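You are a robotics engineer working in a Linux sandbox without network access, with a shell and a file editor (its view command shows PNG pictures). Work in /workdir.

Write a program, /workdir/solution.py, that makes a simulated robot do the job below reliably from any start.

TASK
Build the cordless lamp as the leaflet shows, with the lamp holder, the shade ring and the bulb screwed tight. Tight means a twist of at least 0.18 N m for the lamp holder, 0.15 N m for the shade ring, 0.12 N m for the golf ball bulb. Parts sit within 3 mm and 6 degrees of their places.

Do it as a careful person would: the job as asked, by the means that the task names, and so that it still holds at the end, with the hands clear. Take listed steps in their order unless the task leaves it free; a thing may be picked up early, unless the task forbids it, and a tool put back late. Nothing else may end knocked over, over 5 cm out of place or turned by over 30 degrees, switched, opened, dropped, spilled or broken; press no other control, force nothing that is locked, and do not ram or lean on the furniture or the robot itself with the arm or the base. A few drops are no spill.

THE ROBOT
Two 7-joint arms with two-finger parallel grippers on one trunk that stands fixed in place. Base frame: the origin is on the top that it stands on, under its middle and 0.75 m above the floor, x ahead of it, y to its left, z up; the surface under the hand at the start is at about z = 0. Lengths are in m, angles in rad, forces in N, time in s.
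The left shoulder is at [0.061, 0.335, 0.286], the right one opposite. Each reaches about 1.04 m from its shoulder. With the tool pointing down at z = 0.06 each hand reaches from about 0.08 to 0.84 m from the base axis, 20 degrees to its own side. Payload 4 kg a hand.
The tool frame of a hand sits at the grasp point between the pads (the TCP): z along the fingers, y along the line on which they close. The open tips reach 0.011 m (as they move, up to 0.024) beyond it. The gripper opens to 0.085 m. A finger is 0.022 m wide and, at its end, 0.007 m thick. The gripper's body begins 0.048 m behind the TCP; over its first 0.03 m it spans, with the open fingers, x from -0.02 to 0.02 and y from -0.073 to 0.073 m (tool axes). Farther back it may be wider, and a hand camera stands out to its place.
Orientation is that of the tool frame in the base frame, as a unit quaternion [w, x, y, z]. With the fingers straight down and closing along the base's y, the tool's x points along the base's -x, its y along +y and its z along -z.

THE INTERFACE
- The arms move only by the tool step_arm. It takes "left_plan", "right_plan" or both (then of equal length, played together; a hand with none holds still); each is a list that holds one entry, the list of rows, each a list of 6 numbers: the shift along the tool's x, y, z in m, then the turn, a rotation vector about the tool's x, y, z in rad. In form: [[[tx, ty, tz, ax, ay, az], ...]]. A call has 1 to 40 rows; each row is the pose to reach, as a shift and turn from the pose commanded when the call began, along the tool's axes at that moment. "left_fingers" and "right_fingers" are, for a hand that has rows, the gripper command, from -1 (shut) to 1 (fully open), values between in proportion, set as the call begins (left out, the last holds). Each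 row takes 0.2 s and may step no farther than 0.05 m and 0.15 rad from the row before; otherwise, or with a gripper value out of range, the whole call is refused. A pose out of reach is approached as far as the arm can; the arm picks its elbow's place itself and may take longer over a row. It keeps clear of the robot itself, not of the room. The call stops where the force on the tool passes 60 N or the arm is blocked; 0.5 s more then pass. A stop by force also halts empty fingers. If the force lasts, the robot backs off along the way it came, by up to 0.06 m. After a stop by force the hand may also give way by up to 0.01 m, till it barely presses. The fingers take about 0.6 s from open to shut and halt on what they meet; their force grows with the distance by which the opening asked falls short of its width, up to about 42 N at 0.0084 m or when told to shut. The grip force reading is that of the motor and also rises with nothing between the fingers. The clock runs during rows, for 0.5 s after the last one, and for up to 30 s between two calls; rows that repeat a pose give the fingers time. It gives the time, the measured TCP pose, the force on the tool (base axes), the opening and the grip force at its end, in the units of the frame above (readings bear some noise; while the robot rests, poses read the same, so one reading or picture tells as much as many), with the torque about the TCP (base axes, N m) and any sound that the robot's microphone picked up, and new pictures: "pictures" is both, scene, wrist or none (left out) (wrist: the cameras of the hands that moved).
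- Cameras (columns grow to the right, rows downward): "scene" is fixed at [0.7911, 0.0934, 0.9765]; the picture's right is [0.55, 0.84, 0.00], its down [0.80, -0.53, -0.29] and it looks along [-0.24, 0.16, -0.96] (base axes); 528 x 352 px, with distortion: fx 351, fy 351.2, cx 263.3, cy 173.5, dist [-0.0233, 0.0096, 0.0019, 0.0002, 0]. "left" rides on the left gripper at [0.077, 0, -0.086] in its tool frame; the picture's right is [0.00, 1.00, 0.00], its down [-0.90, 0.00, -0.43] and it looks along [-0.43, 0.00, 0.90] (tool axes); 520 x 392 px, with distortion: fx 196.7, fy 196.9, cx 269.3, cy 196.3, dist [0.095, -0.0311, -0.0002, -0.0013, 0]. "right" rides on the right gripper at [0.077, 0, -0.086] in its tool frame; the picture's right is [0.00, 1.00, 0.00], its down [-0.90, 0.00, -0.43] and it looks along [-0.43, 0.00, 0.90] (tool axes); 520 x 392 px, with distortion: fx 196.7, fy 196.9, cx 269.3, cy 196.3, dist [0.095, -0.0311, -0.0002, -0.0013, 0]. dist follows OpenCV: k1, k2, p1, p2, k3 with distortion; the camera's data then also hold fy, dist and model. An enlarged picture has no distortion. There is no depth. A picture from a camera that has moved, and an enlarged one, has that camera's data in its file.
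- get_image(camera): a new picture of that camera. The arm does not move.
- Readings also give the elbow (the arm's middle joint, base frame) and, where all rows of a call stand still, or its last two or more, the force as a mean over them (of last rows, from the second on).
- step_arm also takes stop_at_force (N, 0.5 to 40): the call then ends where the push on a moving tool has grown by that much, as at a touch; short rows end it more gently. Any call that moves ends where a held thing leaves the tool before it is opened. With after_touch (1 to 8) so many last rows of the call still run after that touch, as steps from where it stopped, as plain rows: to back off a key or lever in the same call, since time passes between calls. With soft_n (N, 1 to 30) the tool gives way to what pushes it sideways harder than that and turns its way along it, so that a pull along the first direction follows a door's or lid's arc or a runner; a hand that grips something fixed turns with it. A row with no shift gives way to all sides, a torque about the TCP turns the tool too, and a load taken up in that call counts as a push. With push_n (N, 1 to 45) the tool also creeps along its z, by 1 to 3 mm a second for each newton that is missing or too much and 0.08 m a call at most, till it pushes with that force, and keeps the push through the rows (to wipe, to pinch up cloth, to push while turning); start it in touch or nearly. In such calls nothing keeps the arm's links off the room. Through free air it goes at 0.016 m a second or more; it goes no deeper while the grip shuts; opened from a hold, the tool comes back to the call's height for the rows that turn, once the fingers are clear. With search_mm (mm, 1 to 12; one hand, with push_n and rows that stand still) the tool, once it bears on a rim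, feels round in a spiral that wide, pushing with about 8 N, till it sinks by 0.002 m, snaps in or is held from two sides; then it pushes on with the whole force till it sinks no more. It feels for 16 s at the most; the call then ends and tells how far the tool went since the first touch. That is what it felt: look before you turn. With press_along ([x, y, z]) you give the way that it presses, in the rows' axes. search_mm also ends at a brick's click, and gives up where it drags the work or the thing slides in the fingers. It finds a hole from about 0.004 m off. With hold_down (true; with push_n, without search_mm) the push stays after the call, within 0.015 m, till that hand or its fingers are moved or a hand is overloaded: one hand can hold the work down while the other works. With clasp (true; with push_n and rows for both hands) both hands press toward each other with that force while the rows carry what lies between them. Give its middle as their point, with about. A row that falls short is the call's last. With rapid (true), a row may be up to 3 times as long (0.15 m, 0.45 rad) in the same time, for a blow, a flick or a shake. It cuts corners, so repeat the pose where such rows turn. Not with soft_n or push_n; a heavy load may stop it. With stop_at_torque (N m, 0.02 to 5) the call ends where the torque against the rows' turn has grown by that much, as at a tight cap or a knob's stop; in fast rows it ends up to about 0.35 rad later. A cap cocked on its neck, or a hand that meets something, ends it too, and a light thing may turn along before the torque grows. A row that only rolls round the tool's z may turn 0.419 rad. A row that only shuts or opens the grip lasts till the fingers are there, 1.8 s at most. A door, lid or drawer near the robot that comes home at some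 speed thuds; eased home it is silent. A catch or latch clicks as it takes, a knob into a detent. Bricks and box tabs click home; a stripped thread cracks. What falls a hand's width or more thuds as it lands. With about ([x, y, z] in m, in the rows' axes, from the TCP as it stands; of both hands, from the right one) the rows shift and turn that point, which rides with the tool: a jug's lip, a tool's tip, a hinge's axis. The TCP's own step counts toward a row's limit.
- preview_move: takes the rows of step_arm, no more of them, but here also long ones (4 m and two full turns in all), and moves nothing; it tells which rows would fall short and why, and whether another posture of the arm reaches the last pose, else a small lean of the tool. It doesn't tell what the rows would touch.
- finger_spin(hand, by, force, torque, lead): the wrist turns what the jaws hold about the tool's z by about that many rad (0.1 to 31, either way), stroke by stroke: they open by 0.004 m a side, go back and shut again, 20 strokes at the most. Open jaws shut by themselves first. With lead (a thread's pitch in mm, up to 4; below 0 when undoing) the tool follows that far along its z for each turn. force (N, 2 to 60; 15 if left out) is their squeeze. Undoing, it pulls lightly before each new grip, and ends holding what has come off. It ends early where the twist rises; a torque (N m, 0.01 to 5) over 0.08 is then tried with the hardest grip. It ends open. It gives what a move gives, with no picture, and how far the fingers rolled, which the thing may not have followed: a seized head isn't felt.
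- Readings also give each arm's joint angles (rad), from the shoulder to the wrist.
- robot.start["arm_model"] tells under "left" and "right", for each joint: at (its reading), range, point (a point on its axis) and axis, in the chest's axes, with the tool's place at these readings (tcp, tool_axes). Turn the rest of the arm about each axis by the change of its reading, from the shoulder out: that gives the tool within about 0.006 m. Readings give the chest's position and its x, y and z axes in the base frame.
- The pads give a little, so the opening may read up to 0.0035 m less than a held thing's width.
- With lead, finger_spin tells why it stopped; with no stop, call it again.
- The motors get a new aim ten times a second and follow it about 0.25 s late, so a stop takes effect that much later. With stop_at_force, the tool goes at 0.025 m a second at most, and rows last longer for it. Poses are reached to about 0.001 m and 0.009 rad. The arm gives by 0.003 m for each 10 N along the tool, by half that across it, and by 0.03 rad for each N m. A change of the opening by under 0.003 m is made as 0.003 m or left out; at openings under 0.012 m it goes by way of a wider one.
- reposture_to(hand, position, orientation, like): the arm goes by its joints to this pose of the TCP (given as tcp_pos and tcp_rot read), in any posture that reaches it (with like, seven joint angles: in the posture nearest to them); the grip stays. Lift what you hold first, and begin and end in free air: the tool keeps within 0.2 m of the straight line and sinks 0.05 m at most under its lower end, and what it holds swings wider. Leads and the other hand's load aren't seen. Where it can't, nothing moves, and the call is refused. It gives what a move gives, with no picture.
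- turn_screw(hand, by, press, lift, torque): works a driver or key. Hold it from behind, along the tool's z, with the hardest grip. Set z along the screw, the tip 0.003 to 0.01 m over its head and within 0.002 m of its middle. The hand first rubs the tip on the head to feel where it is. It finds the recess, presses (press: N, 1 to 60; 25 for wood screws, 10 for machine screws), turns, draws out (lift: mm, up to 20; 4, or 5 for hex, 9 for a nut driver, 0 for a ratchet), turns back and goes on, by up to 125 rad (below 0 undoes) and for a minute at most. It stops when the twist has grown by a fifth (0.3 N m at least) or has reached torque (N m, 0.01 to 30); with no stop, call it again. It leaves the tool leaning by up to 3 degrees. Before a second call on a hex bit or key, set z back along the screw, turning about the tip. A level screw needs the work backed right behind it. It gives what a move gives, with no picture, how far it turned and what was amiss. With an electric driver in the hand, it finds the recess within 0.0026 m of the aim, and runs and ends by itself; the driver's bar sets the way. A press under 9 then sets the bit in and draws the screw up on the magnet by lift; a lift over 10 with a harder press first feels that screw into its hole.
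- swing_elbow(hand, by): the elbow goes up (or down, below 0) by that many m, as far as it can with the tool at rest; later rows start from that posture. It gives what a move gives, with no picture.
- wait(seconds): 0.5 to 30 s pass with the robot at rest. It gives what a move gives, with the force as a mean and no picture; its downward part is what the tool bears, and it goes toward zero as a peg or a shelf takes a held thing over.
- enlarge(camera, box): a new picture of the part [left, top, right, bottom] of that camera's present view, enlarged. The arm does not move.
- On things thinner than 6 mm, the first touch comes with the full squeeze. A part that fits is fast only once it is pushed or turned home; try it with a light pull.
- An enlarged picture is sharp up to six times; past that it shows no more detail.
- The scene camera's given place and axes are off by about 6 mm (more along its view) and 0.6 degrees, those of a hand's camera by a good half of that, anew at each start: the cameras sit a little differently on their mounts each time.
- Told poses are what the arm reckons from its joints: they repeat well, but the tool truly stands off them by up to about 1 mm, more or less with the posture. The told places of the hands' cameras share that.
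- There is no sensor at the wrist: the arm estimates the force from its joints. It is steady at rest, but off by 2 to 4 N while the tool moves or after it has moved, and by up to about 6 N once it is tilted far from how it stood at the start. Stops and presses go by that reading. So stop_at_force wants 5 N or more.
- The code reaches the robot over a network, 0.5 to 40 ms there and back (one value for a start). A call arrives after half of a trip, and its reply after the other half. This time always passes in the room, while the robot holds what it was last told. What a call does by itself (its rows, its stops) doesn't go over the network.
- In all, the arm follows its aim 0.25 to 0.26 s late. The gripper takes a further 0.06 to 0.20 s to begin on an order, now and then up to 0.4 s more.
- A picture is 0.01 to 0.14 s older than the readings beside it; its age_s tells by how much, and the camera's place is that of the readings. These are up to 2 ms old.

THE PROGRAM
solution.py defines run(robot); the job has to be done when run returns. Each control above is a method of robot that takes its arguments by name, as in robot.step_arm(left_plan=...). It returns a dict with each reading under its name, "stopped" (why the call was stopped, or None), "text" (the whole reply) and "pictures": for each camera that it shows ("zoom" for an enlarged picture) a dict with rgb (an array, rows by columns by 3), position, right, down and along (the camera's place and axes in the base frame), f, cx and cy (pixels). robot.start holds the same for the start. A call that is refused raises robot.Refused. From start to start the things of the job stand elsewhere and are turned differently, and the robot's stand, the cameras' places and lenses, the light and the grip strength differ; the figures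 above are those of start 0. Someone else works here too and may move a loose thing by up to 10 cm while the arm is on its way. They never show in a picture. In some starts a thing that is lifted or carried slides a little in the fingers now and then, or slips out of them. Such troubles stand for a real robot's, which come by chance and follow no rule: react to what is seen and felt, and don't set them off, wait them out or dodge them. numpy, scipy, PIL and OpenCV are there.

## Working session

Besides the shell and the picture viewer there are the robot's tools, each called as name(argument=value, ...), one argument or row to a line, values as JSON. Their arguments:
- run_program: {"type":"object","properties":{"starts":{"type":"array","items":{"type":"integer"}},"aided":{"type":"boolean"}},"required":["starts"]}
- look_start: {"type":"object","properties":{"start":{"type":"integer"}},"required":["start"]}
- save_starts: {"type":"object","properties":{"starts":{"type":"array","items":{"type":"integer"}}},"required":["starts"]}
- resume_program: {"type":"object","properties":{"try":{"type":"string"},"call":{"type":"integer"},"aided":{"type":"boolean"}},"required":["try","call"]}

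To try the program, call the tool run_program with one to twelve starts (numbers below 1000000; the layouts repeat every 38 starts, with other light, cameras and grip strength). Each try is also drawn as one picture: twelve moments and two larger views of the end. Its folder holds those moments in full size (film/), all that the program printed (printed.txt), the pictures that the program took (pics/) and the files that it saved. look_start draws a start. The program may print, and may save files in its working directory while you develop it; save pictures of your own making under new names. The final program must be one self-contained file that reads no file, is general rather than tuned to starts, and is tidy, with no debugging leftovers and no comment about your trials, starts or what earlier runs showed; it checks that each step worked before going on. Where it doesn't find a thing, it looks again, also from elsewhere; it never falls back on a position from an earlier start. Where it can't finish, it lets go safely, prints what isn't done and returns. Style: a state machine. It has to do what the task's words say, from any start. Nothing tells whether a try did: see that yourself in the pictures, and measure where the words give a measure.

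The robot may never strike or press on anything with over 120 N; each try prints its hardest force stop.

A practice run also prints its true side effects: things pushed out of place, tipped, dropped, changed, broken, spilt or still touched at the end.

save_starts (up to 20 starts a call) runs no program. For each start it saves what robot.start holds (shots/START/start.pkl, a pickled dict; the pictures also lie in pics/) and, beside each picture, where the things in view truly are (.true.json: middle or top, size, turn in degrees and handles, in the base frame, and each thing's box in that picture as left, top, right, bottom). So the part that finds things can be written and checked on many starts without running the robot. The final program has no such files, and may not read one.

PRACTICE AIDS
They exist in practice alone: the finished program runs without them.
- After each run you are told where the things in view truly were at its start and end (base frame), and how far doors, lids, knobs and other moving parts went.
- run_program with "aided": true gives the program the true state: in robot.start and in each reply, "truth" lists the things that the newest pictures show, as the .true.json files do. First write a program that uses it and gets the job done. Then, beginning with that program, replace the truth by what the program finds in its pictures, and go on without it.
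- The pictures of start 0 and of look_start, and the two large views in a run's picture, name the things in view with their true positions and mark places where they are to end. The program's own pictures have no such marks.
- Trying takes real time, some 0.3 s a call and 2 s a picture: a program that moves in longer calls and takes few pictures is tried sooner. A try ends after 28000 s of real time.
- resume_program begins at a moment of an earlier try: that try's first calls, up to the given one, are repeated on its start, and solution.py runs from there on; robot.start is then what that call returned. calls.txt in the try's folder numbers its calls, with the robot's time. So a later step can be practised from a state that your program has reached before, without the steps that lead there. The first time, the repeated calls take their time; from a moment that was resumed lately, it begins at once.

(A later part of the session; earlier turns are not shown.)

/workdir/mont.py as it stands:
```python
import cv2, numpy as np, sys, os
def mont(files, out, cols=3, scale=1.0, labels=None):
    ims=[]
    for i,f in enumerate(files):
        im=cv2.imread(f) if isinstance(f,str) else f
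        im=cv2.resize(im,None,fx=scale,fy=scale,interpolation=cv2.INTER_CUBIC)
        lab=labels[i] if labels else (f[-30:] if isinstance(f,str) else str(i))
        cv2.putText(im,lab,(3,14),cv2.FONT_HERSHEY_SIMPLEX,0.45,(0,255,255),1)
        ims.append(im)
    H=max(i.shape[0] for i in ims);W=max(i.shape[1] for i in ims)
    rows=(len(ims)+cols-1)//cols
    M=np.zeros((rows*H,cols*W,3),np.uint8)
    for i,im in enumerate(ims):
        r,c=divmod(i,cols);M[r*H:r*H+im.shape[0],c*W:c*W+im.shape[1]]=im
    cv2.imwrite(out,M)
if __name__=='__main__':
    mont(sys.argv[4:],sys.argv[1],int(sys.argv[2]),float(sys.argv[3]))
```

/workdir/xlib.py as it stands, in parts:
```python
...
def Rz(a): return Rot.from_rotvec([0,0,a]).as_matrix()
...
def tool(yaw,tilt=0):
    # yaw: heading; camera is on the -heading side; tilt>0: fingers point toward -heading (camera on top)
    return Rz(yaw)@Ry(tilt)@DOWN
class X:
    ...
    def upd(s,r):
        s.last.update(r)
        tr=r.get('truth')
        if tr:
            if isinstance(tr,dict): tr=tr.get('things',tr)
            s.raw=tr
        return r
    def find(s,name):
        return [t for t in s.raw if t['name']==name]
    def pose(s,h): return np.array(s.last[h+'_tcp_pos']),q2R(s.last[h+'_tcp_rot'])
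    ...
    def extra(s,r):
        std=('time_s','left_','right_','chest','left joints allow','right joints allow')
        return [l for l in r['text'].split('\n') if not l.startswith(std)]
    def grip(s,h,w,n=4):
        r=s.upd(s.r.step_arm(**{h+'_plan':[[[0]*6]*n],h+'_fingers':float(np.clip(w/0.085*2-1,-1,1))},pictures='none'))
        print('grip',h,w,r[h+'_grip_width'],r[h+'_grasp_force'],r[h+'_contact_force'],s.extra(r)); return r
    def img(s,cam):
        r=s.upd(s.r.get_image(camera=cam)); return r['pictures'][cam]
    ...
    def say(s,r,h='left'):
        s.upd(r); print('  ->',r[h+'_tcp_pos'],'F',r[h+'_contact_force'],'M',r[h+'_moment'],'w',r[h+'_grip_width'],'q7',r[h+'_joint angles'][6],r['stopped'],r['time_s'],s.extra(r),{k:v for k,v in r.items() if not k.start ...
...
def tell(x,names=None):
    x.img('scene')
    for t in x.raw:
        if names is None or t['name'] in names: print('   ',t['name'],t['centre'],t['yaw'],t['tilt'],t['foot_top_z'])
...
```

resume_program(
  try="012_start20",
  call=191,
  aided=true,
)

```text
start 20: the program ran to its end; ended at 390 s after 31 calls; force stops 0; side effects: twin medium was dropped, not set down; twin foot was dropped, not set down; twin large was dropped, not set down; picture: runs/013_start20/film.png
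truly, at the start (base frame, m): lamp base middle [0.418, 0.299, 0.114], turned 43.0 degrees; foot collar middle [0.606, 0.271, 0.014], turned 140.0 degrees; large crystal ball middle [0.556, 0.034, 0.031], turned 178.0 degrees; spacer middle [0.716, 0.145, 0.011], turned -34.0 degrees; medium crystal ball middle [0.624, 0.149, 0.027], turned -89.0 degrees; spacer middle [0.481, 0.128, 0.011], turned 140.0 degrees; small crystal ball middle [0.57, 0.199, 0.022], turned -153.0 degrees; neck sleeve middle [0.763, 0.134, 0.012], turned 75.0 degrees; drum shade middle [0.212, 0.463, 0.05], turned -30.0 degrees; lamp holder middle [0.379, 0.498, 0.034], turned 141.0 degrees; shade ring middle [0.317, 0.548, 0.013], turned 141.0 degrees; golf ball bulb middle [0.254, 0.598, 0.032], turned 141.0 degrees; cordless lamp leaflet middle [0.239, 0.065, 0.133], turned 141.0 degrees; lamp shade tray middle [0.254, 0.47, 0.012], turned 141.0 degrees; lamp stem tray middle [0.6, 0.146, 0.008], turned 140.0 degrees
truly, at the end (base frame, m): lamp base middle [0.418, 0.301, 0.114], turned 39.0 degrees; foot collar middle [0.417, 0.3, 0.029], turned 129.0 degrees; large crystal ball middle [0.417, 0.3, 0.064], turned -180.0 degrees; spacer middle [0.418, 0.3, 0.096], turned -16.0 degrees; medium crystal ball middle [0.419, 0.3, 0.123], turned -97.0 degrees; small crystal ball middle [0.418, 0.3, 0.174], turned -151.0 degrees; neck sleeve middle [0.418, 0.3, 0.203], turned 70.0 degrees; drum shade middle [0.418, 0.302, 0.262], turned -32.0 degrees; lamp holder middle [0.418, 0.301, 0.244], turned -106.0 degrees; shade ring middle [0.418, 0.301, 0.266], turned -168.0 degrees; golf ball bulb middle [0.418, 0.301, 0.289], turned -161.0 degrees; cordless lamp leaflet middle [0.239,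 0.065, 0.133], turned 141.0 degrees; lamp stem tray middle [0.598, 0.149, 0.008], turned 139.0 degrees; lamp shade tray middle [0.254, 0.47, 0.012], turned 141.0 degrees
 (row 8: joint 6, 7 at its end (1 is at the shoulder); short by 0.001 m and 0.157 rad)', "left joints allow a turn about the tool's z of": [6.283, 0.0]}
go left [0.4182 0.3008 0.2745] err [-0.3  0.7  0.1] rot [0.1  0.06 0.  ] F [-0.2, 1.7, -1.5] w 0.0499 None t 348.2 []
  -> [0.4183, 0.301, 0.2751] F [-0.1, 1.6, -1.0] M [-0.32, 0.06, 0.09] w 0.058 q7 -2.142 the twist at the wrist rose to the torque asked for 365.3 ['fingers rolled: 1.274', 'strokes: 2', 'stopped: the twist at the wrist rose to the torque asked for'] {'fingers rolled': 1.274, 'strokes': 2}
    lamp base [0.418, 0.301, 0.114] 39.0 0 [0.0, 0.228]
    drum shade [0.418, 0.302, 0.262] -32.0 0 [0.217, 0.307]
    shade ring [0.418, 0.301, 0.266] -168.0 0 [0.258, 0.273]
go left [0.4183 0.301  0.38  ] err [-0.1  0.2  1.1] rot [ 0.11 -0.11  0.  ] F [-0.7, 1.7, -0.4] w 0.058 None t 366.4 []
go left [0.254 0.598 0.38 ] err [-1.  -0.1 -1.5] rot [-0.46 -0.1   0.13] F [1.5, 1.8, 0.1] w 0.0551 None t 370.7 []
go left [0.254 0.598 0.09 ] err [-1.3  1.8  0.9] rot [0.05 0.15 0.39] F [-0.1, 0.8, -1.1] w 0.0551 None t 373.6 []
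go left [0.254 0.598 0.05 ] err [ 0.  -0.7 -0.8] rot [ 0.    0.26 -0.13] F [0.7, 1.0, 0.1] w 0.0551 None t 375.0 []
grip left 0.033 0.0348 18.3 [0.6, 0.9, 0.3] []
go left [0.254 0.598 0.38 ] err [-2.1 -0.8  1. ] rot [ 0.2  -0.16 -0.28] F [-0.2, 0.5, -0.7] w 0.0348 None t 379.1 []
    golf ball bulb [0.252, 0.598, 0.364] 136.0 0 [0.339, 0.389]
go left [0.418 0.301 0.38 ] err [1.5 0.8 0.1] rot [ 0.25 -0.03  0.32] F [-0.4, 2.0, -1.6] w 0.0348 None t 381.7 []
go left [0.418 0.301 0.325] err [-0.2  0.  -0.6] rot [-0.25  0.03 -0.19] F [0.7, 1.4, 0.2] w 0.0348 None t 382.8 []
go left [0.418 0.301 0.325] err [-0.2  0.1  0.6] rot [-0.35  0.09 -0.19] F [0.7, 1.5, 0.1] w 0.0348 None t 383.8 []
go left [0.418 0.301 0.29 ] err [-0.1 -0.4 15.3] rot [-0.03 -0.25 -0.19] F [2.6, -0.3, 0.3] w 0.0348 stopped in row 12 (left hand): the force on the tool changed by as much as was asked; the commanded pose now lies on the row's line, as far along as the tool got t 386.6 ["stopped in row 12 (left hand): the force on the tool changed by as much as was asked; the commanded pose now lies on the row's line, as far along as the tool got"]
    golf ball bulb [0.418, 0.301, 0.289] -161.0 0 [0.264, 0.314]
grip left 0.05 0.0496 0.0 [0.8, 0.6, 0.2] []
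  -> [0.4179, 0.3006, 0.3053] F [0.8, 0.7, 0.4] M [-0.2, 0.18, -0.04] w 0.0496 q7 -1.391 None 389.7 [] {}
    golf ball bulb [0.418, 0.301, 0.289] -161.0 0 [0.264, 0.314]
```

```bash
cd /workdir; cd runs/013_start20; cat printed.txt | cut -c1-200 | sed -e 's/{"left joints allow.*//'; python3 ../../mont.py ../../v/a.png 4 0.9 bulb*.png; tail -1 calls.txt
```

```text
grip left 0.05 0.0499 0.0 [-0.4, 1.9, 1.6] []
  -> [0.4182, 0.3008, 0.2739] F [0.3, 0.6, 0.5] M [-0.28, 0.14, 0.01] w 0.0499 q7 -1.34 None 337.8 [] 
go left [0.4182 0.3008 0.2739] err [-0.1  0.3  0. ] rot [-0.47 -0.13 -0.16] F [0.2, 0.2, 0.7] w 0.0499 None t 338.5 []
grip left 0.0 0.0397 40.8 [0.2, -0.1, 2.8] []
  -> [0.4183, 0.301, 0.2751] F [-0.2, 1.5, 0.9] M [-0.33, 0.04, -0.11] w 0.0397 q7 -0.852 stopped in row 2 (left hand): the torque grew by the amount asked; the commanded pose is now the measured one 
    lamp base [0.418, 0.301, 0.114] 40.0 0 [0.0, 0.228]
    drum shade [0.417, 0.301, 0.262] 49.0 0 [0.217, 0.307]
    shade ring [0.418, 0.301, 0.266] -82.0 0 [0.259, 0.274]
grip left 0.05 0.0499 0.0 [0.4, 0.6, 0.1] []
  -> [0.4172, 0.3024, 0.2745] F [1.0, 1.3, -1.4] M [-0.31, 0.17, 0.05] w 0.0499 q7 -3.061 None 347.3 ['left hand out of reach, approached as far as the arm can: row 8 (row 8: joint 6, 7 at its end (1 
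go left [0.4182 0.3008 0.2745] err [-0.3  0.7  0.1] rot [0.1  0.06 0.  ] F [-0.2, 1.7, -1.5] w 0.0499 None t 348.2 []
  -> [0.4183, 0.301, 0.2751] F [-0.1, 1.6, -1.0] M [-0.32, 0.06, 0.09] w 0.058 q7 -2.142 the twist at the wrist rose to the torque asked for 365.3 ['fingers rolled: 1.274', 'strokes: 2', 'stopped: the
    lamp base [0.418, 0.301, 0.114] 39.0 0 [0.0, 0.228]
    drum shade [0.418, 0.302, 0.262] -32.0 0 [0.217, 0.307]
    shade ring [0.418, 0.301, 0.266] -168.0 0 [0.258, 0.273]
go left [0.4183 0.301  0.38  ] err [-0.1  0.2  1.1] rot [ 0.11 -0.11  0.  ] F [-0.7, 1.7, -0.4] w 0.058 None t 366.4 []
go left [0.254 0.598 0.38 ] err [-1.  -0.1 -1.5] rot [-0.46 -0.1   0.13] F [1.5, 1.8, 0.1] w 0.0551 None t 370.7 []
go left [0.254 0.598 0.09 ] err [-1.3  1.8  0.9] rot [0.05 0.15 0.39] F [-0.1, 0.8, -1.1] w 0.0551 None t 373.6 []
go left [0.254 0.598 0.05 ] err [ 0.  -0.7 -0.8] rot [ 0.    0.26 -0.13] F [0.7, 1.0, 0.1] w 0.0551 None t 375.0 []
grip left 0.033 0.0348 18.3 [0.6, 0.9, 0.3] []
go left [0.254 0.598 0.38 ] err [-2.1 -0.8  1. ] rot [ 0.2  -0.16 -0.28] F [-0.2, 0.5, -0.7] w 0.0348 None t 379.1 []
    golf ball bulb [0.252, 0.598, 0.364] 136.0 0 [0.339, 0.389]
go left [0.418 0.301 0.38 ] err [1.5 0.8 0.1] rot [ 0.25 -0.03  0.32] F [-0.4, 2.0, -1.6] w 0.0348 None t 381.7 []
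go left [0.418 0.301 0.325] err [-0.2  0.  -0.6] rot [-0.25  0.03 -0.19] F [0.7, 1.4, 0.2] w 0.0348 None t 382.8 []
go left [0.418 0.301 0.325] err [-0.2  0.1  0.6] rot [-0.35  0.09 -0.19] F [0.7, 1.5, 0.1] w 0.0348 None t 383.8 []
go left [0.418 0.301 0.29 ] err [-0.1 -0.4 15.3] rot [-0.03 -0.25 -0.19] F [2.6, -0.3, 0.3] w 0.0348 stopped in row 12 (left hand): the force on the tool changed by as much as was asked; the commanded
    golf ball bulb [0.418, 0.301, 0.289] -161.0 0 [0.264, 0.314]
grip left 0.05 0.0496 0.0 [0.8, 0.6, 0.2] []
  -> [0.4179, 0.3006, 0.3053] F [0.8, 0.7, 0.4] M [-0.2, 0.18, -0.04] w 0.0496 q7 -1.391 None 389.7 [] {}
    golf ball bulb [0.418, 0.301, 0.289] -161.0 0 [0.264, 0.314]
222 389.8 s enlarge
```

View /workdir/v/a.png

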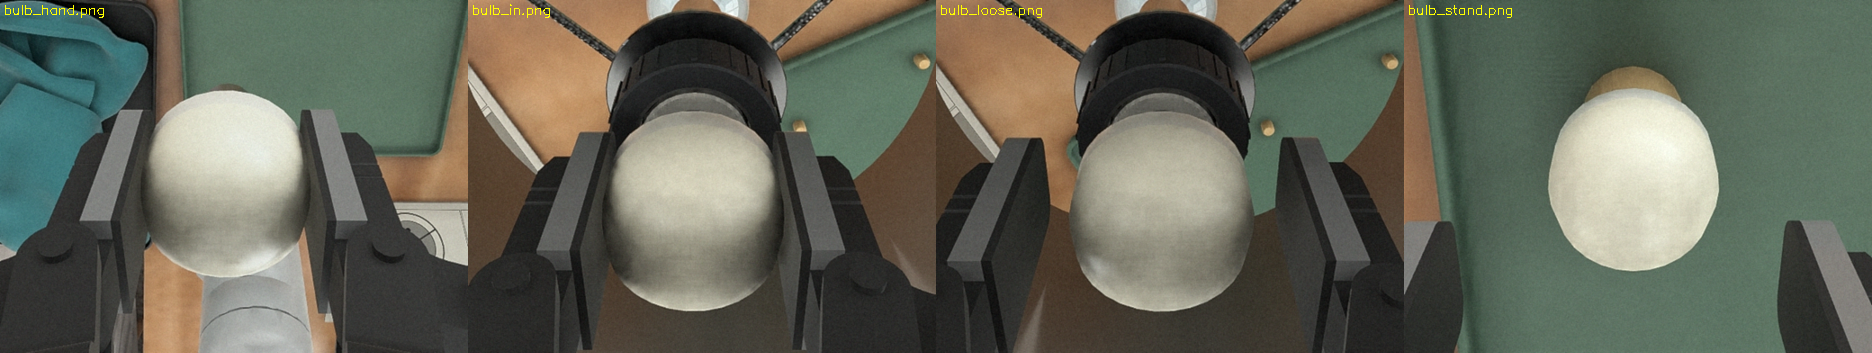

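```bash
cd /workdir
cat >> xlib.py <<'E'
def cgo(x,h,p,R,step=0.04,ang=0.12,hold=0,fingers=None,**kw):
    p0,R0=x.cmd
    d=R0.T@(np.array(p)-p0); w=Rot.from_matrix(R0.T@R).as_rotvec()
    n=max(1,int(np.ceil(max(np.linalg.norm(d)/step,np.linalg.norm(w)/ang))))
    rows=[list(map(float,np.r_[d,w]*(i+1)/n)) for i in range(n)]
    rows+=[rows[-1]]*hold
    if fingers is not None: kw[h+'_fingers']=fingers/0.085*2-1
    r=x.upd(x.r.step_arm(**{h+'_plan':[rows]},pictures='none',**kw))
    x.cmd=(np.array(p),R); p1,R1=x.pose(h)
    print('cgo',np.round(p,4),'err',np.round((p1-p)*1000,1),'rot',np.round(Rot.from_matrix(R1@R.T).as_rotvec(degrees=True),2),'F',r[h+'_contact_force'],r[h+'_moment'][2],r['stopped'],r['time_s'],x.extra(r))
    if r['stopped']: x.cmd=x.pose(h)
    return r
def croll(x,h,a,lead=0,step=0.4,hold=0,fingers=None,**kw):
    p0,R0=x.cmd
    n=int(np.ceil(abs(a)/step)); dz=lead*a/2/np.pi
    rows=[[0,0,dz*(i+1)/n,0,0,a*(i+1)/n] for i in range(n)]; rows+=[rows[-1]]*hold
    if fingers is not None: kw[h+'_fingers']=fingers/0.085*2-1
    r=x.upd(x.r.step_arm(**{h+'_plan':[rows]},pictures='none',**kw))
    p,R=p0+R0[:,2]*dz,R0@Rz(a); x.cmd=(p,R); p1,R1=x.pose(h)
    print('roll',a,np.round(p,4),'err',np.round((p1-p)*1000,1),'rot',np.round(Rot.from_matrix(R1@R.T).as_rotvec(degrees=True),2),'F',r[h+'_contact_force'],'Mz',r[h+'_moment'][2],'q',np.round(r[h+'_joint angles'],1),r['time_s'],x.extra(r))
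    if r['stopped']:
        x.cmd=(p1,tool(math.atan2(-R1[1,0],-R1[0,0])))
    return r
E
cat > e11.py <<'E'
def run(robot):
    x=X(robot); h='left'
    x.cmd=x.pose(h); R=tool(np.pi+2.0); b=np.array([0.418,0.301,0.305])
    for d in ([0,0,0.05],[0.03,0,0.05],[0,0,0.05],[0,0.002,0.05],[0,0.001,0.05],[0,0,0]):
        cgo(x,h,b+d,R)
        for k in range(2):
            x.upd(robot.wait(seconds=0.5)); print('    ',np.round((x.pose(h)[0]-b-d)*1000,1))
    for k in range(4):
        x.grip(h,0.032,2)
        r=croll(x,h,4.6,lead=0.002,stop_at_torque=0.2)
        tell(x,['golf ball bulb'])
        if r['stopped']: break
        x.grip(h,0.046,2)
        croll(x,h,-4.6)
    x.grip(h,0.046,2)
    croll(x,h,-1)
    x.grip(h,0.0,2)
    x.say(robot.wait(seconds=1))
    for k in range(16):
        croll(x,h,0.08,hold=2)
        if k%4==3: tell(x,['golf ball bulb','lamp base'])
E
cat xlib.py e11.py > solution.py
```

```text
(no output)
```

resume_program(
  try="013_start20",
  call=222,
  aided=true,
)

```text
start 20: the program ran to its end; ended at 470 s after 60 calls; force stops 0; side effects: twin bulb is still touched; twin medium was dropped, not set down; twin foot was dropped, not set down; twin large was dropped, not set down; picture: runs/014_start20/film.png
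truly, at the start (base frame, m): lamp base middle [0.418, 0.299, 0.114], turned 43.0 degrees; foot collar middle [0.606, 0.271, 0.014], turned 140.0 degrees; large crystal ball middle [0.556, 0.034, 0.031], turned 178.0 degrees; spacer middle [0.716, 0.145, 0.011], turned -34.0 degrees; medium crystal ball middle [0.624, 0.149, 0.027], turned -89.0 degrees; spacer middle [0.481, 0.128, 0.011], turned 140.0 degrees; small crystal ball middle [0.57, 0.199, 0.022], turned -153.0 degrees; neck sleeve middle [0.763, 0.134, 0.012], turned 75.0 degrees; drum shade middle [0.212, 0.463, 0.05], turned -30.0 degrees; lamp holder middle [0.379, 0.498, 0.034], turned 141.0 degrees; shade ring middle [0.317, 0.548, 0.013], turned 141.0 degrees; golf ball bulb middle [0.254, 0.598, 0.032], turned 141.0 degrees; cordless lamp leaflet middle [0.239, 0.065, 0.133], turned 141.0 degrees; lamp shade tray middle [0.254, 0.47, 0.012], turned 141.0 degrees; lamp stem tray middle [0.6, 0.146, 0.008], turned 140.0 degrees
truly, at the end (base frame, m): lamp base middle [0.419, 0.3, 0.114], turned -10.0 degrees; foot collar middle [0.418, 0.3, 0.029], turned 79.0 degrees; large crystal ball middle [0.418, 0.3, 0.064], turned 130.0 degrees; spacer middle [0.418, 0.3, 0.096], turned -66.0 degrees; medium crystal ball middle [0.419, 0.299, 0.123], turned -147.0 degrees; small crystal ball middle [0.418, 0.299, 0.174], turned 158.0 degrees; neck sleeve middle [0.418, 0.3, 0.203], turned 19.0 degrees; drum shade middle [0.42, 0.3, 0.262], turned -100.0 degrees; lamp holder middle [0.419, 0.3, 0.244], turned -176.0 degrees; shade ring middle [0.419, 0.3, 0.266], turned 122.0 degrees; golf ball bulb middle [0.419, 0.3, 0.282], turned -45.0 degrees; cordless lamp leaflet middle [0.239, 0.065, 0.133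], turned 141.0 degrees; lamp stem tray middle [0.598, 0.149, 0.008], turned 139.0 degrees; lamp shade tray middle [0.254, 0.47, 0.012], turned 141.0 degrees
0.4  0.1  0.4  1.7 -0.1  1.3 -0.9] 455.3 []
roll 0.08 [0.4178 0.3006 0.2996] err [ 0.4 -0.3 -0.2] rot [-0.27 -0.24  0.26] F [1.4, 0.0, 0.3] Mz 0.15 q [ 0.4  0.1  0.4  1.7 -0.1  1.3 -0.8] 456.4 []
    lamp base [0.418, 0.3, 0.114] 35.0 0 [0.0, 0.228]
    golf ball bulb [0.418, 0.3, 0.282] 8.0 0 [0.257, 0.307]
roll 0.08 [0.4178 0.3006 0.2996] err [-0.4  0.  -0.2] rot [-0.28 -0.23  0.31] F [-0.3, -1.2, -0.2] Mz 0.23 q [ 0.4  0.1  0.4  1.7 -0.1  1.3 -0.7] 457.6 []
roll 0.08 [0.4178 0.3006 0.2996] err [-0.1  0.5 -0.2] rot [-0.29 -0.22  0.62] F [1.6, 2.0, -0.6] Mz 0.23 q [ 0.4  0.1  0.4  1.7 -0.1  1.3 -0.7] 458.7 []
roll 0.08 [0.4178 0.3006 0.2996] err [ 0.1  0.2 -0.2] rot [-0.33 -0.09  0.78] F [1.0, -0.2, -0.3] Mz 0.32 q [ 0.4  0.1  0.4  1.7 -0.1  1.3 -0.6] 459.8 []
roll 0.08 [0.4178 0.3006 0.2996] err [ 0.5  0.  -0.2] rot [-0.2  -0.17  0.61] F [0.2, 0.4, 0.0] Mz 0.17 q [ 0.4  0.1  0.4  1.7 -0.1  1.3 -0.5] 461.2 []
    lamp base [0.419, 0.301, 0.114] 22.0 0 [0.0, 0.228]
    golf ball bulb [0.419, 0.301, 0.282] -10.0 0 [0.257, 0.307]
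roll 0.08 [0.4178 0.3006 0.2996] err [ 0.4 -0.3  0.2] rot [-0.31 -0.18  0.49] F [1.5, 0.1, 1.0] Mz 0.23 q [ 0.4  0.1  0.4  1.7 -0.1  1.3 -0.4] 462.3 []
roll 0.08 [0.4178 0.3006 0.2996] err [-0.1  0.2 -0.1] rot [-0.21 -0.15  0.42] F [0.7, 2.7, 1.7] Mz 0.25 q [ 0.4  0.1  0.3  1.7 -0.1  1.3 -0.3] 463.5 []
roll 0.08 [0.4178 0.3006 0.2996] err [ 0.3 -0.7 -0.1] rot [-0.34 -0.04  0.71] F [0.7, -1.1, 0.9] Mz 0.15 q [ 0.4  0.1  0.3  1.7 -0.1  1.3 -0.3] 464.6 []
roll 0.08 [0.4178 0.3006 0.2996] err [ 0.   0.  -0.2] rot [-0.46 -0.03  0.57] F [-1.8, -0.1, 0.3] Mz 0.13 q [ 0.4  0.1  0.3  1.7 -0.1  1.3 -0.2] 465.7 []
    lamp base [0.418, 0.301, 0.114] 6.0 0 [0.0, 0.228]
    golf ball bulb [0.418, 0.301, 0.282] -28.0 0 [0.257, 0.307]
roll 0.08 [0.4178 0.3006 0.2996] err [ 0.4 -0.4 -0.2] rot [-0.46 -0.02  0.34] F [0.4, -0.8, 1.0] Mz 0.16 q [ 0.3  0.1  0.3  1.7 -0.1  1.3 -0.1] 466.9 []
roll 0.08 [0.4178 0.3006 0.2996] err [ 0.2 -0.6 -0.3] rot [-0.34 -0.11  0.8 ] F [0.0, 1.0, 0.4] Mz 0.23 q [ 0.3  0.1  0.3  1.7 -0.1  1.3 -0. ] 468.0 []
roll 0.08 [0.4178 0.3006 0.2996] err [-0.3 -0.5 -0.1] rot [-0.57  0.03  0.22] F [-2.8, 1.0, 0.1] Mz 0.2 q [ 0.3  0.1  0.3  1.7 -0.1  1.3  0.1] 469.2 []
roll 0.08 [0.4178 0.3006 0.2996] err [ 0.7 -0.2 -0.3] rot [-0.69  0.06  0.56] F [2.0, 1.0, 0.2] Mz 0.21 q [ 0.3  0.1  0.3  1.7 -0.1  1.3  0.1] 470.3 []
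    lamp base [0.419, 0.3, 0.114] -10.0 0 [0.0, 0.228]
    golf ball bulb [0.419, 0.3, 0.282] -45.0 0 [0.257, 0.307]
```

```bash
cd /workdir; cd runs/014_start20; cat printed.txt | cut -c1-220 | sed -e 's/{"left joints allow.*//'; tail -1 calls.txt
```

```text
cgo [0.418 0.301 0.355] err [ 0.  -1.   0.6] rot [ 0.35 -0.09 -0.  ] F [2.2, 1.0, 0.0] 0.03 None 390.9 []
     [-0.1 -0.6  0.2]
     [-0.1 -0.6  0.2]
cgo [0.448 0.301 0.355] err [0.1 0.  0.1] rot [0.38 0.17 0.16] F [-1.1, 2.4, 0.6] 0.06 None 393.8 []
     [ 0.  -0.1  0.2]
     [ 0.  -0.1  0.2]
cgo [0.418 0.301 0.355] err [-0.5 -0.2  0.2] rot [ 0.19 -0.12  0.06] F [1.1, 1.2, 0.6] 0.02 None 396.6 []
     [-0.2 -0.2 -0. ]
     [-0.2 -0.2 -0. ]
cgo [0.418 0.303 0.355] err [-0.2 -0.1 -0.2] rot [ 0.41  0.01 -0.  ] F [0.8, 1.1, 0.6] 0.07 None 399.4 []
     [-0.1 -0.2 -0.2]
     [-0.1 -0.2 -0.2]
cgo [0.418 0.302 0.355] err [-0.1 -0.8  0.1] rot [ 0.32  0.07 -0.  ] F [-0.3, 1.0, 0.6] 0.0 None 402.1 []
     [-0.1 -0.6  0.1]
     [-0.1 -0.6  0.1]
cgo [0.418 0.301 0.305] err [ 0.4 -0.5  0.9] rot [ 0.32  0.07 -0.  ] F [-0.1, 1.8, 0.2] 0.07 None 405.8 []
     [ 0.3 -0.3  0.8]
     [ 0.3 -0.4  0.8]
grip left 0.032 0.0348 18.8 [-0.6, 1.1, 2.7] []
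roll 4.6 [0.418  0.301  0.3035] err [ 0.3 -0.1  0.4] rot [ 0.23 -0.41 -0.07] F [-1.2, 3.1, -0.1] Mz -0.01 q [-0.9  0.6 -1.7  1.7  0.6  1.5  1.8] 414.3 []
    golf ball bulb [0.418, 0.301, 0.287] -59.0 0 [0.262, 0.312]
grip left 0.046 0.0455 0.1 [0.7, 1.0, 0.5] []
roll -4.6 [0.418  0.301  0.3035] err [-0.1 -0.8 -0. ] rot [ 0.03 -0.16  0.16] F [-0.5, 0.7, -0.2] Mz 0.06 q [ 1.   0.2  1.2  1.8 -0.2  1.3 -1.8] 420.1 []
grip left 0.032 0.0348 18.0 [0.2, 0.8, 0.3] []
roll 4.6 [0.418  0.301  0.3021] err [ 0.4  0.  -0.5] rot [ 0.17 -0.19 -0.29] F [-1.4, 1.7, 0.7] Mz -0.04 q [-0.9  0.8 -1.8  1.7  0.8  1.6  1.7] 425.7 []
    golf ball bulb [0.418, 0.301, 0.285] 37.0 0 [0.26, 0.31]
grip left 0.046 0.0464 0.1 [0.7, 1.0, 1.3] []
roll -4.6 [0.418  0.301  0.3021] err [ 0.2 -1.2 -0.5] rot [ 0.19 -0.12  0.06] F [-0.8, 0.3, 0.6] Mz -0.02 q [ 1.   0.2  1.2  1.8 -0.2  1.3 -1.8] 431.4 []
grip left 0.032 0.0345 18.8 [-0.5, 0.5, 0.7] []
roll 4.6 [0.418  0.301  0.3006] err [ 0.8  0.1 -0.9] rot [ 0.2  -0.3   0.18] F [-0.6, 4.2, 1.1] Mz -0.08 q [-0.9  0.8 -1.8  1.7  0.8  1.6  1.6] 437.1 []
    golf ball bulb [0.418, 0.301, 0.283] 134.0 0 [0.258, 0.308]
grip left 0.046 0.0464 0.0 [-0.3, 2.5, 0.9] []
roll -4.6 [0.418  0.301  0.3006] err [ 0.2 -1.  -0.2] rot [0.41 0.01 0.06] F [-0.9, 1.6, 0.4] Mz -0.09 q [ 1.   0.2  1.1  1.8 -0.2  1.3 -1.8] 442.6 []
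grip left 0.032 0.0348 18.2 [-0.2, 1.9, 1.1] []
roll 4.6 [0.418  0.301  0.2991] err [-0.2 -0.4  0.5] rot [-1.5000e-01 -4.0000e-02  1.5539e+02] F [0.1, 1.9, 1.5] Mz -0.18 q [-0.1  0.1 -0.2  1.7  0.   1.3 -0.2] 446.6 ['stopped in row 6 (left hand): the torque grew by th
    golf ball bulb [0.418, 0.301, 0.282] 26.0 0 [0.257, 0.307]
grip left 0.046 0.0464 0.1 [0.1, 2.0, 1.1] []
roll -1 [0.4178 0.3006 0.2996] err [-0.1  0.  -0.3] rot [-0.13 -0.22  0.39] F [-0.1, 2.4, 0.3] Mz -0.06 q [ 0.5  0.1  0.4  1.7 -0.1  1.3 -1.1] 449.2 []
grip left 0.0 0.0345 40.9 [-0.6, 2.7, 1.0] []
  -> [0.4179, 0.3005, 0.2995] F [-0.7, 2.4, 1.0] M [-0.45, 0.06, -0.03] w 0.0345 q7 -1.121 None 451.9 [] {}
roll 0.08 [0.4178 0.3006 0.2996] err [ 0.1 -0.1 -0.1] rot [-0.14 -0.21  0.45] F [0.7, 0.6, 0.1] Mz 0.19 q [ 0.4  0.1  0.4  1.7 -0.1  1.3 -1. ] 453.0 []
roll 0.08 [0.4178 0.3006 0.2996] err [ 0.1 -0.1 -0.1] rot [-0.15 -0.21  0.47] F [0.2, 0.0, 0.7] Mz 0.15 q [ 0.4  0.1  0.4  1.7 -0.1  1.3 -1. ] 454.1 []
roll 0.08 [0.4178 0.3006 0.2996] err [ 0.1 -0.1 -0.2] rot [-0.16 -0.2   0.45] F [0.9, 0.9, 1.3] Mz 0.26 q [ 0.4  0.1  0.4  1.7 -0.1  1.3 -0.9] 455.3 []
roll 0.08 [0.4178 0.3006 0.2996] err [ 0.4 -0.3 -0.2] rot [-0.27 -0.24  0.26] F [1.4, 0.0, 0.3] Mz 0.15 q [ 0.4  0.1  0.4  1.7 -0.1  1.3 -0.8] 456.4 []
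    lamp base [0.418, 0.3, 0.114] 35.0 0 [0.0, 0.228]
    golf ball bulb [0.418, 0.3, 0.282] 8.0 0 [0.257, 0.307]
roll 0.08 [0.4178 0.3006 0.2996] err [-0.4  0.  -0.2] rot [-0.28 -0.23  0.31] F [-0.3, -1.2, -0.2] Mz 0.23 q [ 0.4  0.1  0.4  1.7 -0.1  1.3 -0.7] 457.6 []
roll 0.08 [0.4178 0.3006 0.2996] err [-0.1  0.5 -0.2] rot [-0.29 -0.22  0.62] F [1.6, 2.0, -0.6] Mz 0.23 q [ 0.4  0.1  0.4  1.7 -0.1  1.3 -0.7] 458.7 []
roll 0.08 [0.4178 0.3006 0.2996] err [ 0.1  0.2 -0.2] rot [-0.33 -0.09  0.78] F [1.0, -0.2, -0.3] Mz 0.32 q [ 0.4  0.1  0.4  1.7 -0.1  1.3 -0.6] 459.8 []
roll 0.08 [0.4178 0.3006 0.2996] err [ 0.5  0.  -0.2] rot [-0.2  -0.17  0.61] F [0.2, 0.4, 0.0] Mz 0.17 q [ 0.4  0.1  0.4  1.7 -0.1  1.3 -0.5] 461.2 []
    lamp base [0.419, 0.301, 0.114] 22.0 0 [0.0, 0.228]
    golf ball bulb [0.419, 0.301, 0.282] -10.0 0 [0.257, 0.307]
roll 0.08 [0.4178 0.3006 0.2996] err [ 0.4 -0.3  0.2] rot [-0.31 -0.18  0.49] F [1.5, 0.1, 1.0] Mz 0.23 q [ 0.4  0.1  0.4  1.7 -0.1  1.3 -0.4] 462.3 []
roll 0.08 [0.4178 0.3006 0.2996] err [-0.1  0.2 -0.1] rot [-0.21 -0.15  0.42] F [0.7, 2.7, 1.7] Mz 0.25 q [ 0.4  0.1  0.3  1.7 -0.1  1.3 -0.3] 463.5 []
roll 0.08 [0.4178 0.3006 0.2996] err [ 0.3 -0.7 -0.1] rot [-0.34 -0.04  0.71] F [0.7, -1.1, 0.9] Mz 0.15 q [ 0.4  0.1  0.3  1.7 -0.1  1.3 -0.3] 464.6 []
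roll 0.08 [0.4178 0.3006 0.2996] err [ 0.   0.  -0.2] rot [-0.46 -0.03  0.57] F [-1.8, -0.1, 0.3] Mz 0.13 q [ 0.4  0.1  0.3  1.7 -0.1  1.3 -0.2] 465.7 []
    lamp base [0.418, 0.301, 0.114] 6.0 0 [0.0, 0.228]
    golf ball bulb [0.418, 0.301, 0.282] -28.0 0 [0.257, 0.307]
roll 0.08 [0.4178 0.3006 0.2996] err [ 0.4 -0.4 -0.2] rot [-0.46 -0.02  0.34] F [0.4, -0.8, 1.0] Mz 0.16 q [ 0.3  0.1  0.3  1.7 -0.1  1.3 -0.1] 466.9 []
roll 0.08 [0.4178 0.3006 0.2996] err [ 0.2 -0.6 -0.3] rot [-0.34 -0.11  0.8 ] F [0.0, 1.0, 0.4] Mz 0.23 q [ 0.3  0.1  0.3  1.7 -0.1  1.3 -0. ] 468.0 []
roll 0.08 [0.4178 0.3006 0.2996] err [-0.3 -0.5 -0.1] rot [-0.57  0.03  0.22] F [-2.8, 1.0, 0.1] Mz 0.2 q [ 0.3  0.1  0.3  1.7 -0.1  1.3  0.1] 469.2 []
roll 0.08 [0.4178 0.3006 0.2996] err [ 0.7 -0.2 -0.3] rot [-0.69  0.06  0.56] F [2.0, 1.0, 0.2] Mz 0.21 q [ 0.3  0.1  0.3  1.7 -0.1  1.3  0.1] 470.3 []
    lamp base [0.419, 0.3, 0.114] -10.0 0 [0.0, 0.228]
    golf ball bulb [0.419, 0.3, 0.282] -45.0 0 [0.257, 0.307]
282 470.3 s get_image
```

```bash
cd /workdir
cat > e12.py <<'E'
def run(robot):
    x=X(robot); h='left'
    p,R=x.pose(h); x.cmd=(p,R)
    def rel():
        x.img('scene'); y=lambda n:x.find(n)[0]['yaw']
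        w=lambda a:(a+180)%360-180
        print('   base',y('lamp base'),'holder',w(y('lamp holder')-y('lamp base')),'ring',w(y('shade ring')-y('lamp holder')),x.find('shade ring')[0]['foot_top_z'],'bulb',w(y('golf ball bulb')-y('lamp holder')),'shade',w(y('drum shade')-y('lamp base')))
    def off():
        r=x.upd(robot.step_arm(left_plan=[[[0]*6]*3],left_fingers=0.2,pictures='none')); print('   open Mz',r['left_moment'][2],r['left_contact_force'])
    off()
    # ring
    R=tool(math.atan2(-R[1,0],-R[0,0]))
    cgo(x,h,[0.419,0.300,0.2805],R,step=0.01,hold=1)
    croll(x,h,-2.6)
    for k in range(6):
        x.grip(h,0.0,2)
        r=croll(x,h,4.4,lead=0.0014,stop_at_torque=0.2)
        rel()
        off()
        if r['stopped']: break
        croll(x,h,-4.4)
    croll(x,h,-1.0)
    p,R=x.cmd
    for push in (0,0.003,0.007):
        cgo(x,h,p+[0,0,0.001 if push else 0],x.cmd[1])
        x.grip(h,0.0,2)
        cgo(x,h,x.cmd[0]-[0,0,push*0.6],x.cmd[1])
        for k in range(6):
            croll(x,h,0.12)
            if k%2==1: rel()
        cgo(x,h,p,x.cmd[1])
        off()
    cgo(x,h,[0.419,0.300,0.303],x.cmd[1])
    croll(x,h,-2.6)
    x.grip(h,0.0,2)
    cgo(x,h,[0.419,0.300,0.294],x.cmd[1])
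    for k in range(14):
        croll(x,h,0.15)
        if k%2==1: rel()
    off()
E
cat xlib.py e12.py > solution.py
```

```text
(no output)
```

resume_program(
  try="014_start20",
  call=282,
  aided=true,
)

```text
start 20: the program ran to its end; ended at 566 s after 91 calls; force stops 0; side effects: twin medium was dropped, not set down; twin foot was dropped, not set down; twin large was dropped, not set down; picture: runs/015_start20/film.png
truly, at the start (base frame, m): lamp base middle [0.418, 0.299, 0.114], turned 43.0 degrees; foot collar middle [0.606, 0.271, 0.014], turned 140.0 degrees; large crystal ball middle [0.556, 0.034, 0.031], turned 178.0 degrees; spacer middle [0.716, 0.145, 0.011], turned -34.0 degrees; medium crystal ball middle [0.624, 0.149, 0.027], turned -89.0 degrees; spacer middle [0.481, 0.128, 0.011], turned 140.0 degrees; small crystal ball middle [0.57, 0.199, 0.022], turned -153.0 degrees; neck sleeve middle [0.763, 0.134, 0.012], turned 75.0 degrees; drum shade middle [0.212, 0.463, 0.05], turned -30.0 degrees; lamp holder middle [0.379, 0.498, 0.034], turned 141.0 degrees; shade ring middle [0.317, 0.548, 0.013], turned 141.0 degrees; golf ball bulb middle [0.254, 0.598, 0.032], turned 141.0 degrees; cordless lamp leaflet middle [0.239, 0.065, 0.133], turned 141.0 degrees; lamp shade tray middle [0.254, 0.47, 0.012], turned 141.0 degrees; lamp stem tray middle [0.6, 0.146, 0.008], turned 140.0 degrees
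truly, at the end (base frame, m): lamp base middle [0.421, 0.3, 0.114], turned -172.0 degrees; foot collar middle [0.421, 0.3, 0.029], turned -83.0 degrees; large crystal ball middle [0.422, 0.301, 0.064], turned -32.0 degrees; spacer middle [0.421, 0.301, 0.096], turned 131.0 degrees; medium crystal ball middle [0.421, 0.301, 0.123], turned 50.0 degrees; small crystal ball middle [0.421, 0.301, 0.174], turned -5.0 degrees; neck sleeve middle [0.421, 0.301, 0.203], turned -144.0 degrees; drum shade middle [0.42, 0.301, 0.261], turned 36.0 degrees; lamp holder middle [0.421, 0.3, 0.244], turned -38.0 degrees; shade ring middle [0.421, 0.3, 0.26], turned 11.0 degrees; golf ball bulb middle [0.421, 0.3, 0.282], turned 92.0 degrees; cordless lamp leaflet middle [0.239, 0.065, 0.133], turned 141.0 degrees; lamp stem tray middle [0.598, 0.149, 0.008], turned 139.0 degrees; lamp shade tray middle [0.254, 0.47, 0.012], turned 141.0 degrees
oll 0.15 [0.419 0.3   0.294] err [0.6 1.1 8.4] rot [ 0.66 -0.39  1.61] F [-4.1, 0.5, 19.2] Mz 0.62 q [ 1.1  0.2  1.3  1.8 -0.2  1.3  0.3] 554.6 []
   base -100.0 holder 158.0 ring 49.0 [0.253, 0.268] bulb 131.0 shade -128.0
roll 0.15 [0.419 0.3   0.294] err [0.9 1.  8. ] rot [ 0.52 -0.42  1.57] F [-2.5, 3.7, 20.6] Mz 0.79 q [ 1.1  0.2  1.2  1.8 -0.2  1.3  0.4] 555.4 []
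roll 0.15 [0.419 0.3   0.294] err [2.  0.7 7.8] rot [ 0.6  -0.48  1.46] F [1.7, 2.5, 18.1] Mz 0.71 q [ 1.   0.2  1.2  1.8 -0.2  1.3  0.6] 556.1 []
   base -107.0 holder 149.0 ring 49.0 [0.252, 0.268] bulb 131.0 shade -137.0
roll 0.15 [0.419 0.3   0.294] err [2.  0.7 7.8] rot [ 0.59 -0.41  1.94] F [-0.4, 2.1, 19.4] Mz 0.77 q [ 1.   0.2  1.1  1.8 -0.2  1.3  0.7] 556.9 []
roll 0.15 [0.419 0.3   0.294] err [2.3 0.2 7.7] rot [ 0.37 -0.63  1.61] F [1.4, 0.7, 17.9] Mz 0.74 q [ 1.   0.2  1.1  1.8 -0.2  1.3  0.8] 557.6 []
   base -110.0 holder 136.0 ring 49.0 [0.252, 0.267] bulb 130.0 shade -150.0
roll 0.15 [0.419 0.3   0.294] err [1.9 0.7 7.4] rot [ 0.21 -0.35  1.42] F [-3.3, 1.9, 18.6] Mz 0.56 q [ 0.9  0.2  1.   1.8 -0.2  1.3  1. ] 558.4 []
roll 0.15 [0.419 0.3   0.294] err [2.  0.2 7.2] rot [ 0.34 -0.32  1.71] F [0.4, -0.3, 15.5] Mz 0.71 q [ 0.9  0.2  1.   1.7 -0.2  1.3  1.1] 559.1 []
   base -125.0 holder 135.0 ring 49.0 [0.252, 0.267] bulb 131.0 shade -151.0
roll 0.15 [0.419 0.3   0.294] err [0.8 0.2 7.2] rot [ 0.51 -0.48  1.67] F [-1.2, 1.9, 16.0] Mz 0.54 q [ 0.9  0.2  1.   1.8 -0.2  1.3  1.3] 559.9 []
roll 0.15 [0.419 0.3   0.294] err [1.2 0.2 7.1] rot [ 0.29 -0.37  1.4 ] F [-2.3, 0.5, 14.4] Mz 0.56 q [ 0.9  0.2  1.   1.8 -0.2  1.3  1.4] 560.6 []
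   base -141.0 holder 135.0 ring 49.0 [0.252, 0.267] bulb 130.0 shade -151.0
roll 0.15 [0.419 0.3   0.294] err [ 1.  -0.3  6.9] rot [ 0.59 -0.38  1.11] F [-0.5, -0.2, 14.7] Mz 0.58 q [ 0.9  0.2  0.9  1.8 -0.1  1.3  1.6] 561.4 []
roll 0.15 [0.419 0.3   0.294] err [1.4 0.  6.8] rot [ 0.47 -0.5   1.6 ] F [0.3, 0.5, 15.9] Mz 0.53 q [ 0.8  0.2  0.9  1.8 -0.1  1.3  1.7] 562.1 []
   base -156.0 holder 134.0 ring 49.0 [0.252, 0.267] bulb 130.0 shade -152.0
roll 0.15 [0.419 0.3   0.294] err [ 1.2 -0.2  6.7] rot [ 0.29 -0.36  1.26] F [0.6, 0.9, 15.3] Mz 0.48 q [ 0.8  0.2  0.9  1.7 -0.1  1.3  1.8] 562.9 []
roll 0.15 [0.419 0.3   0.294] err [ 1.6 -0.2  6.7] rot [ 0.49 -0.5   1.7 ] F [1.0, 0.9, 15.1] Mz 0.54 q [ 0.8  0.2  0.8  1.8 -0.1  1.3  2. ] 563.6 []
   base -172.0 holder 134.0 ring 49.0 [0.252, 0.267] bulb 130.0 shade -152.0
   open Mz -0.02 [0.3, 0.9, 0.3]
```

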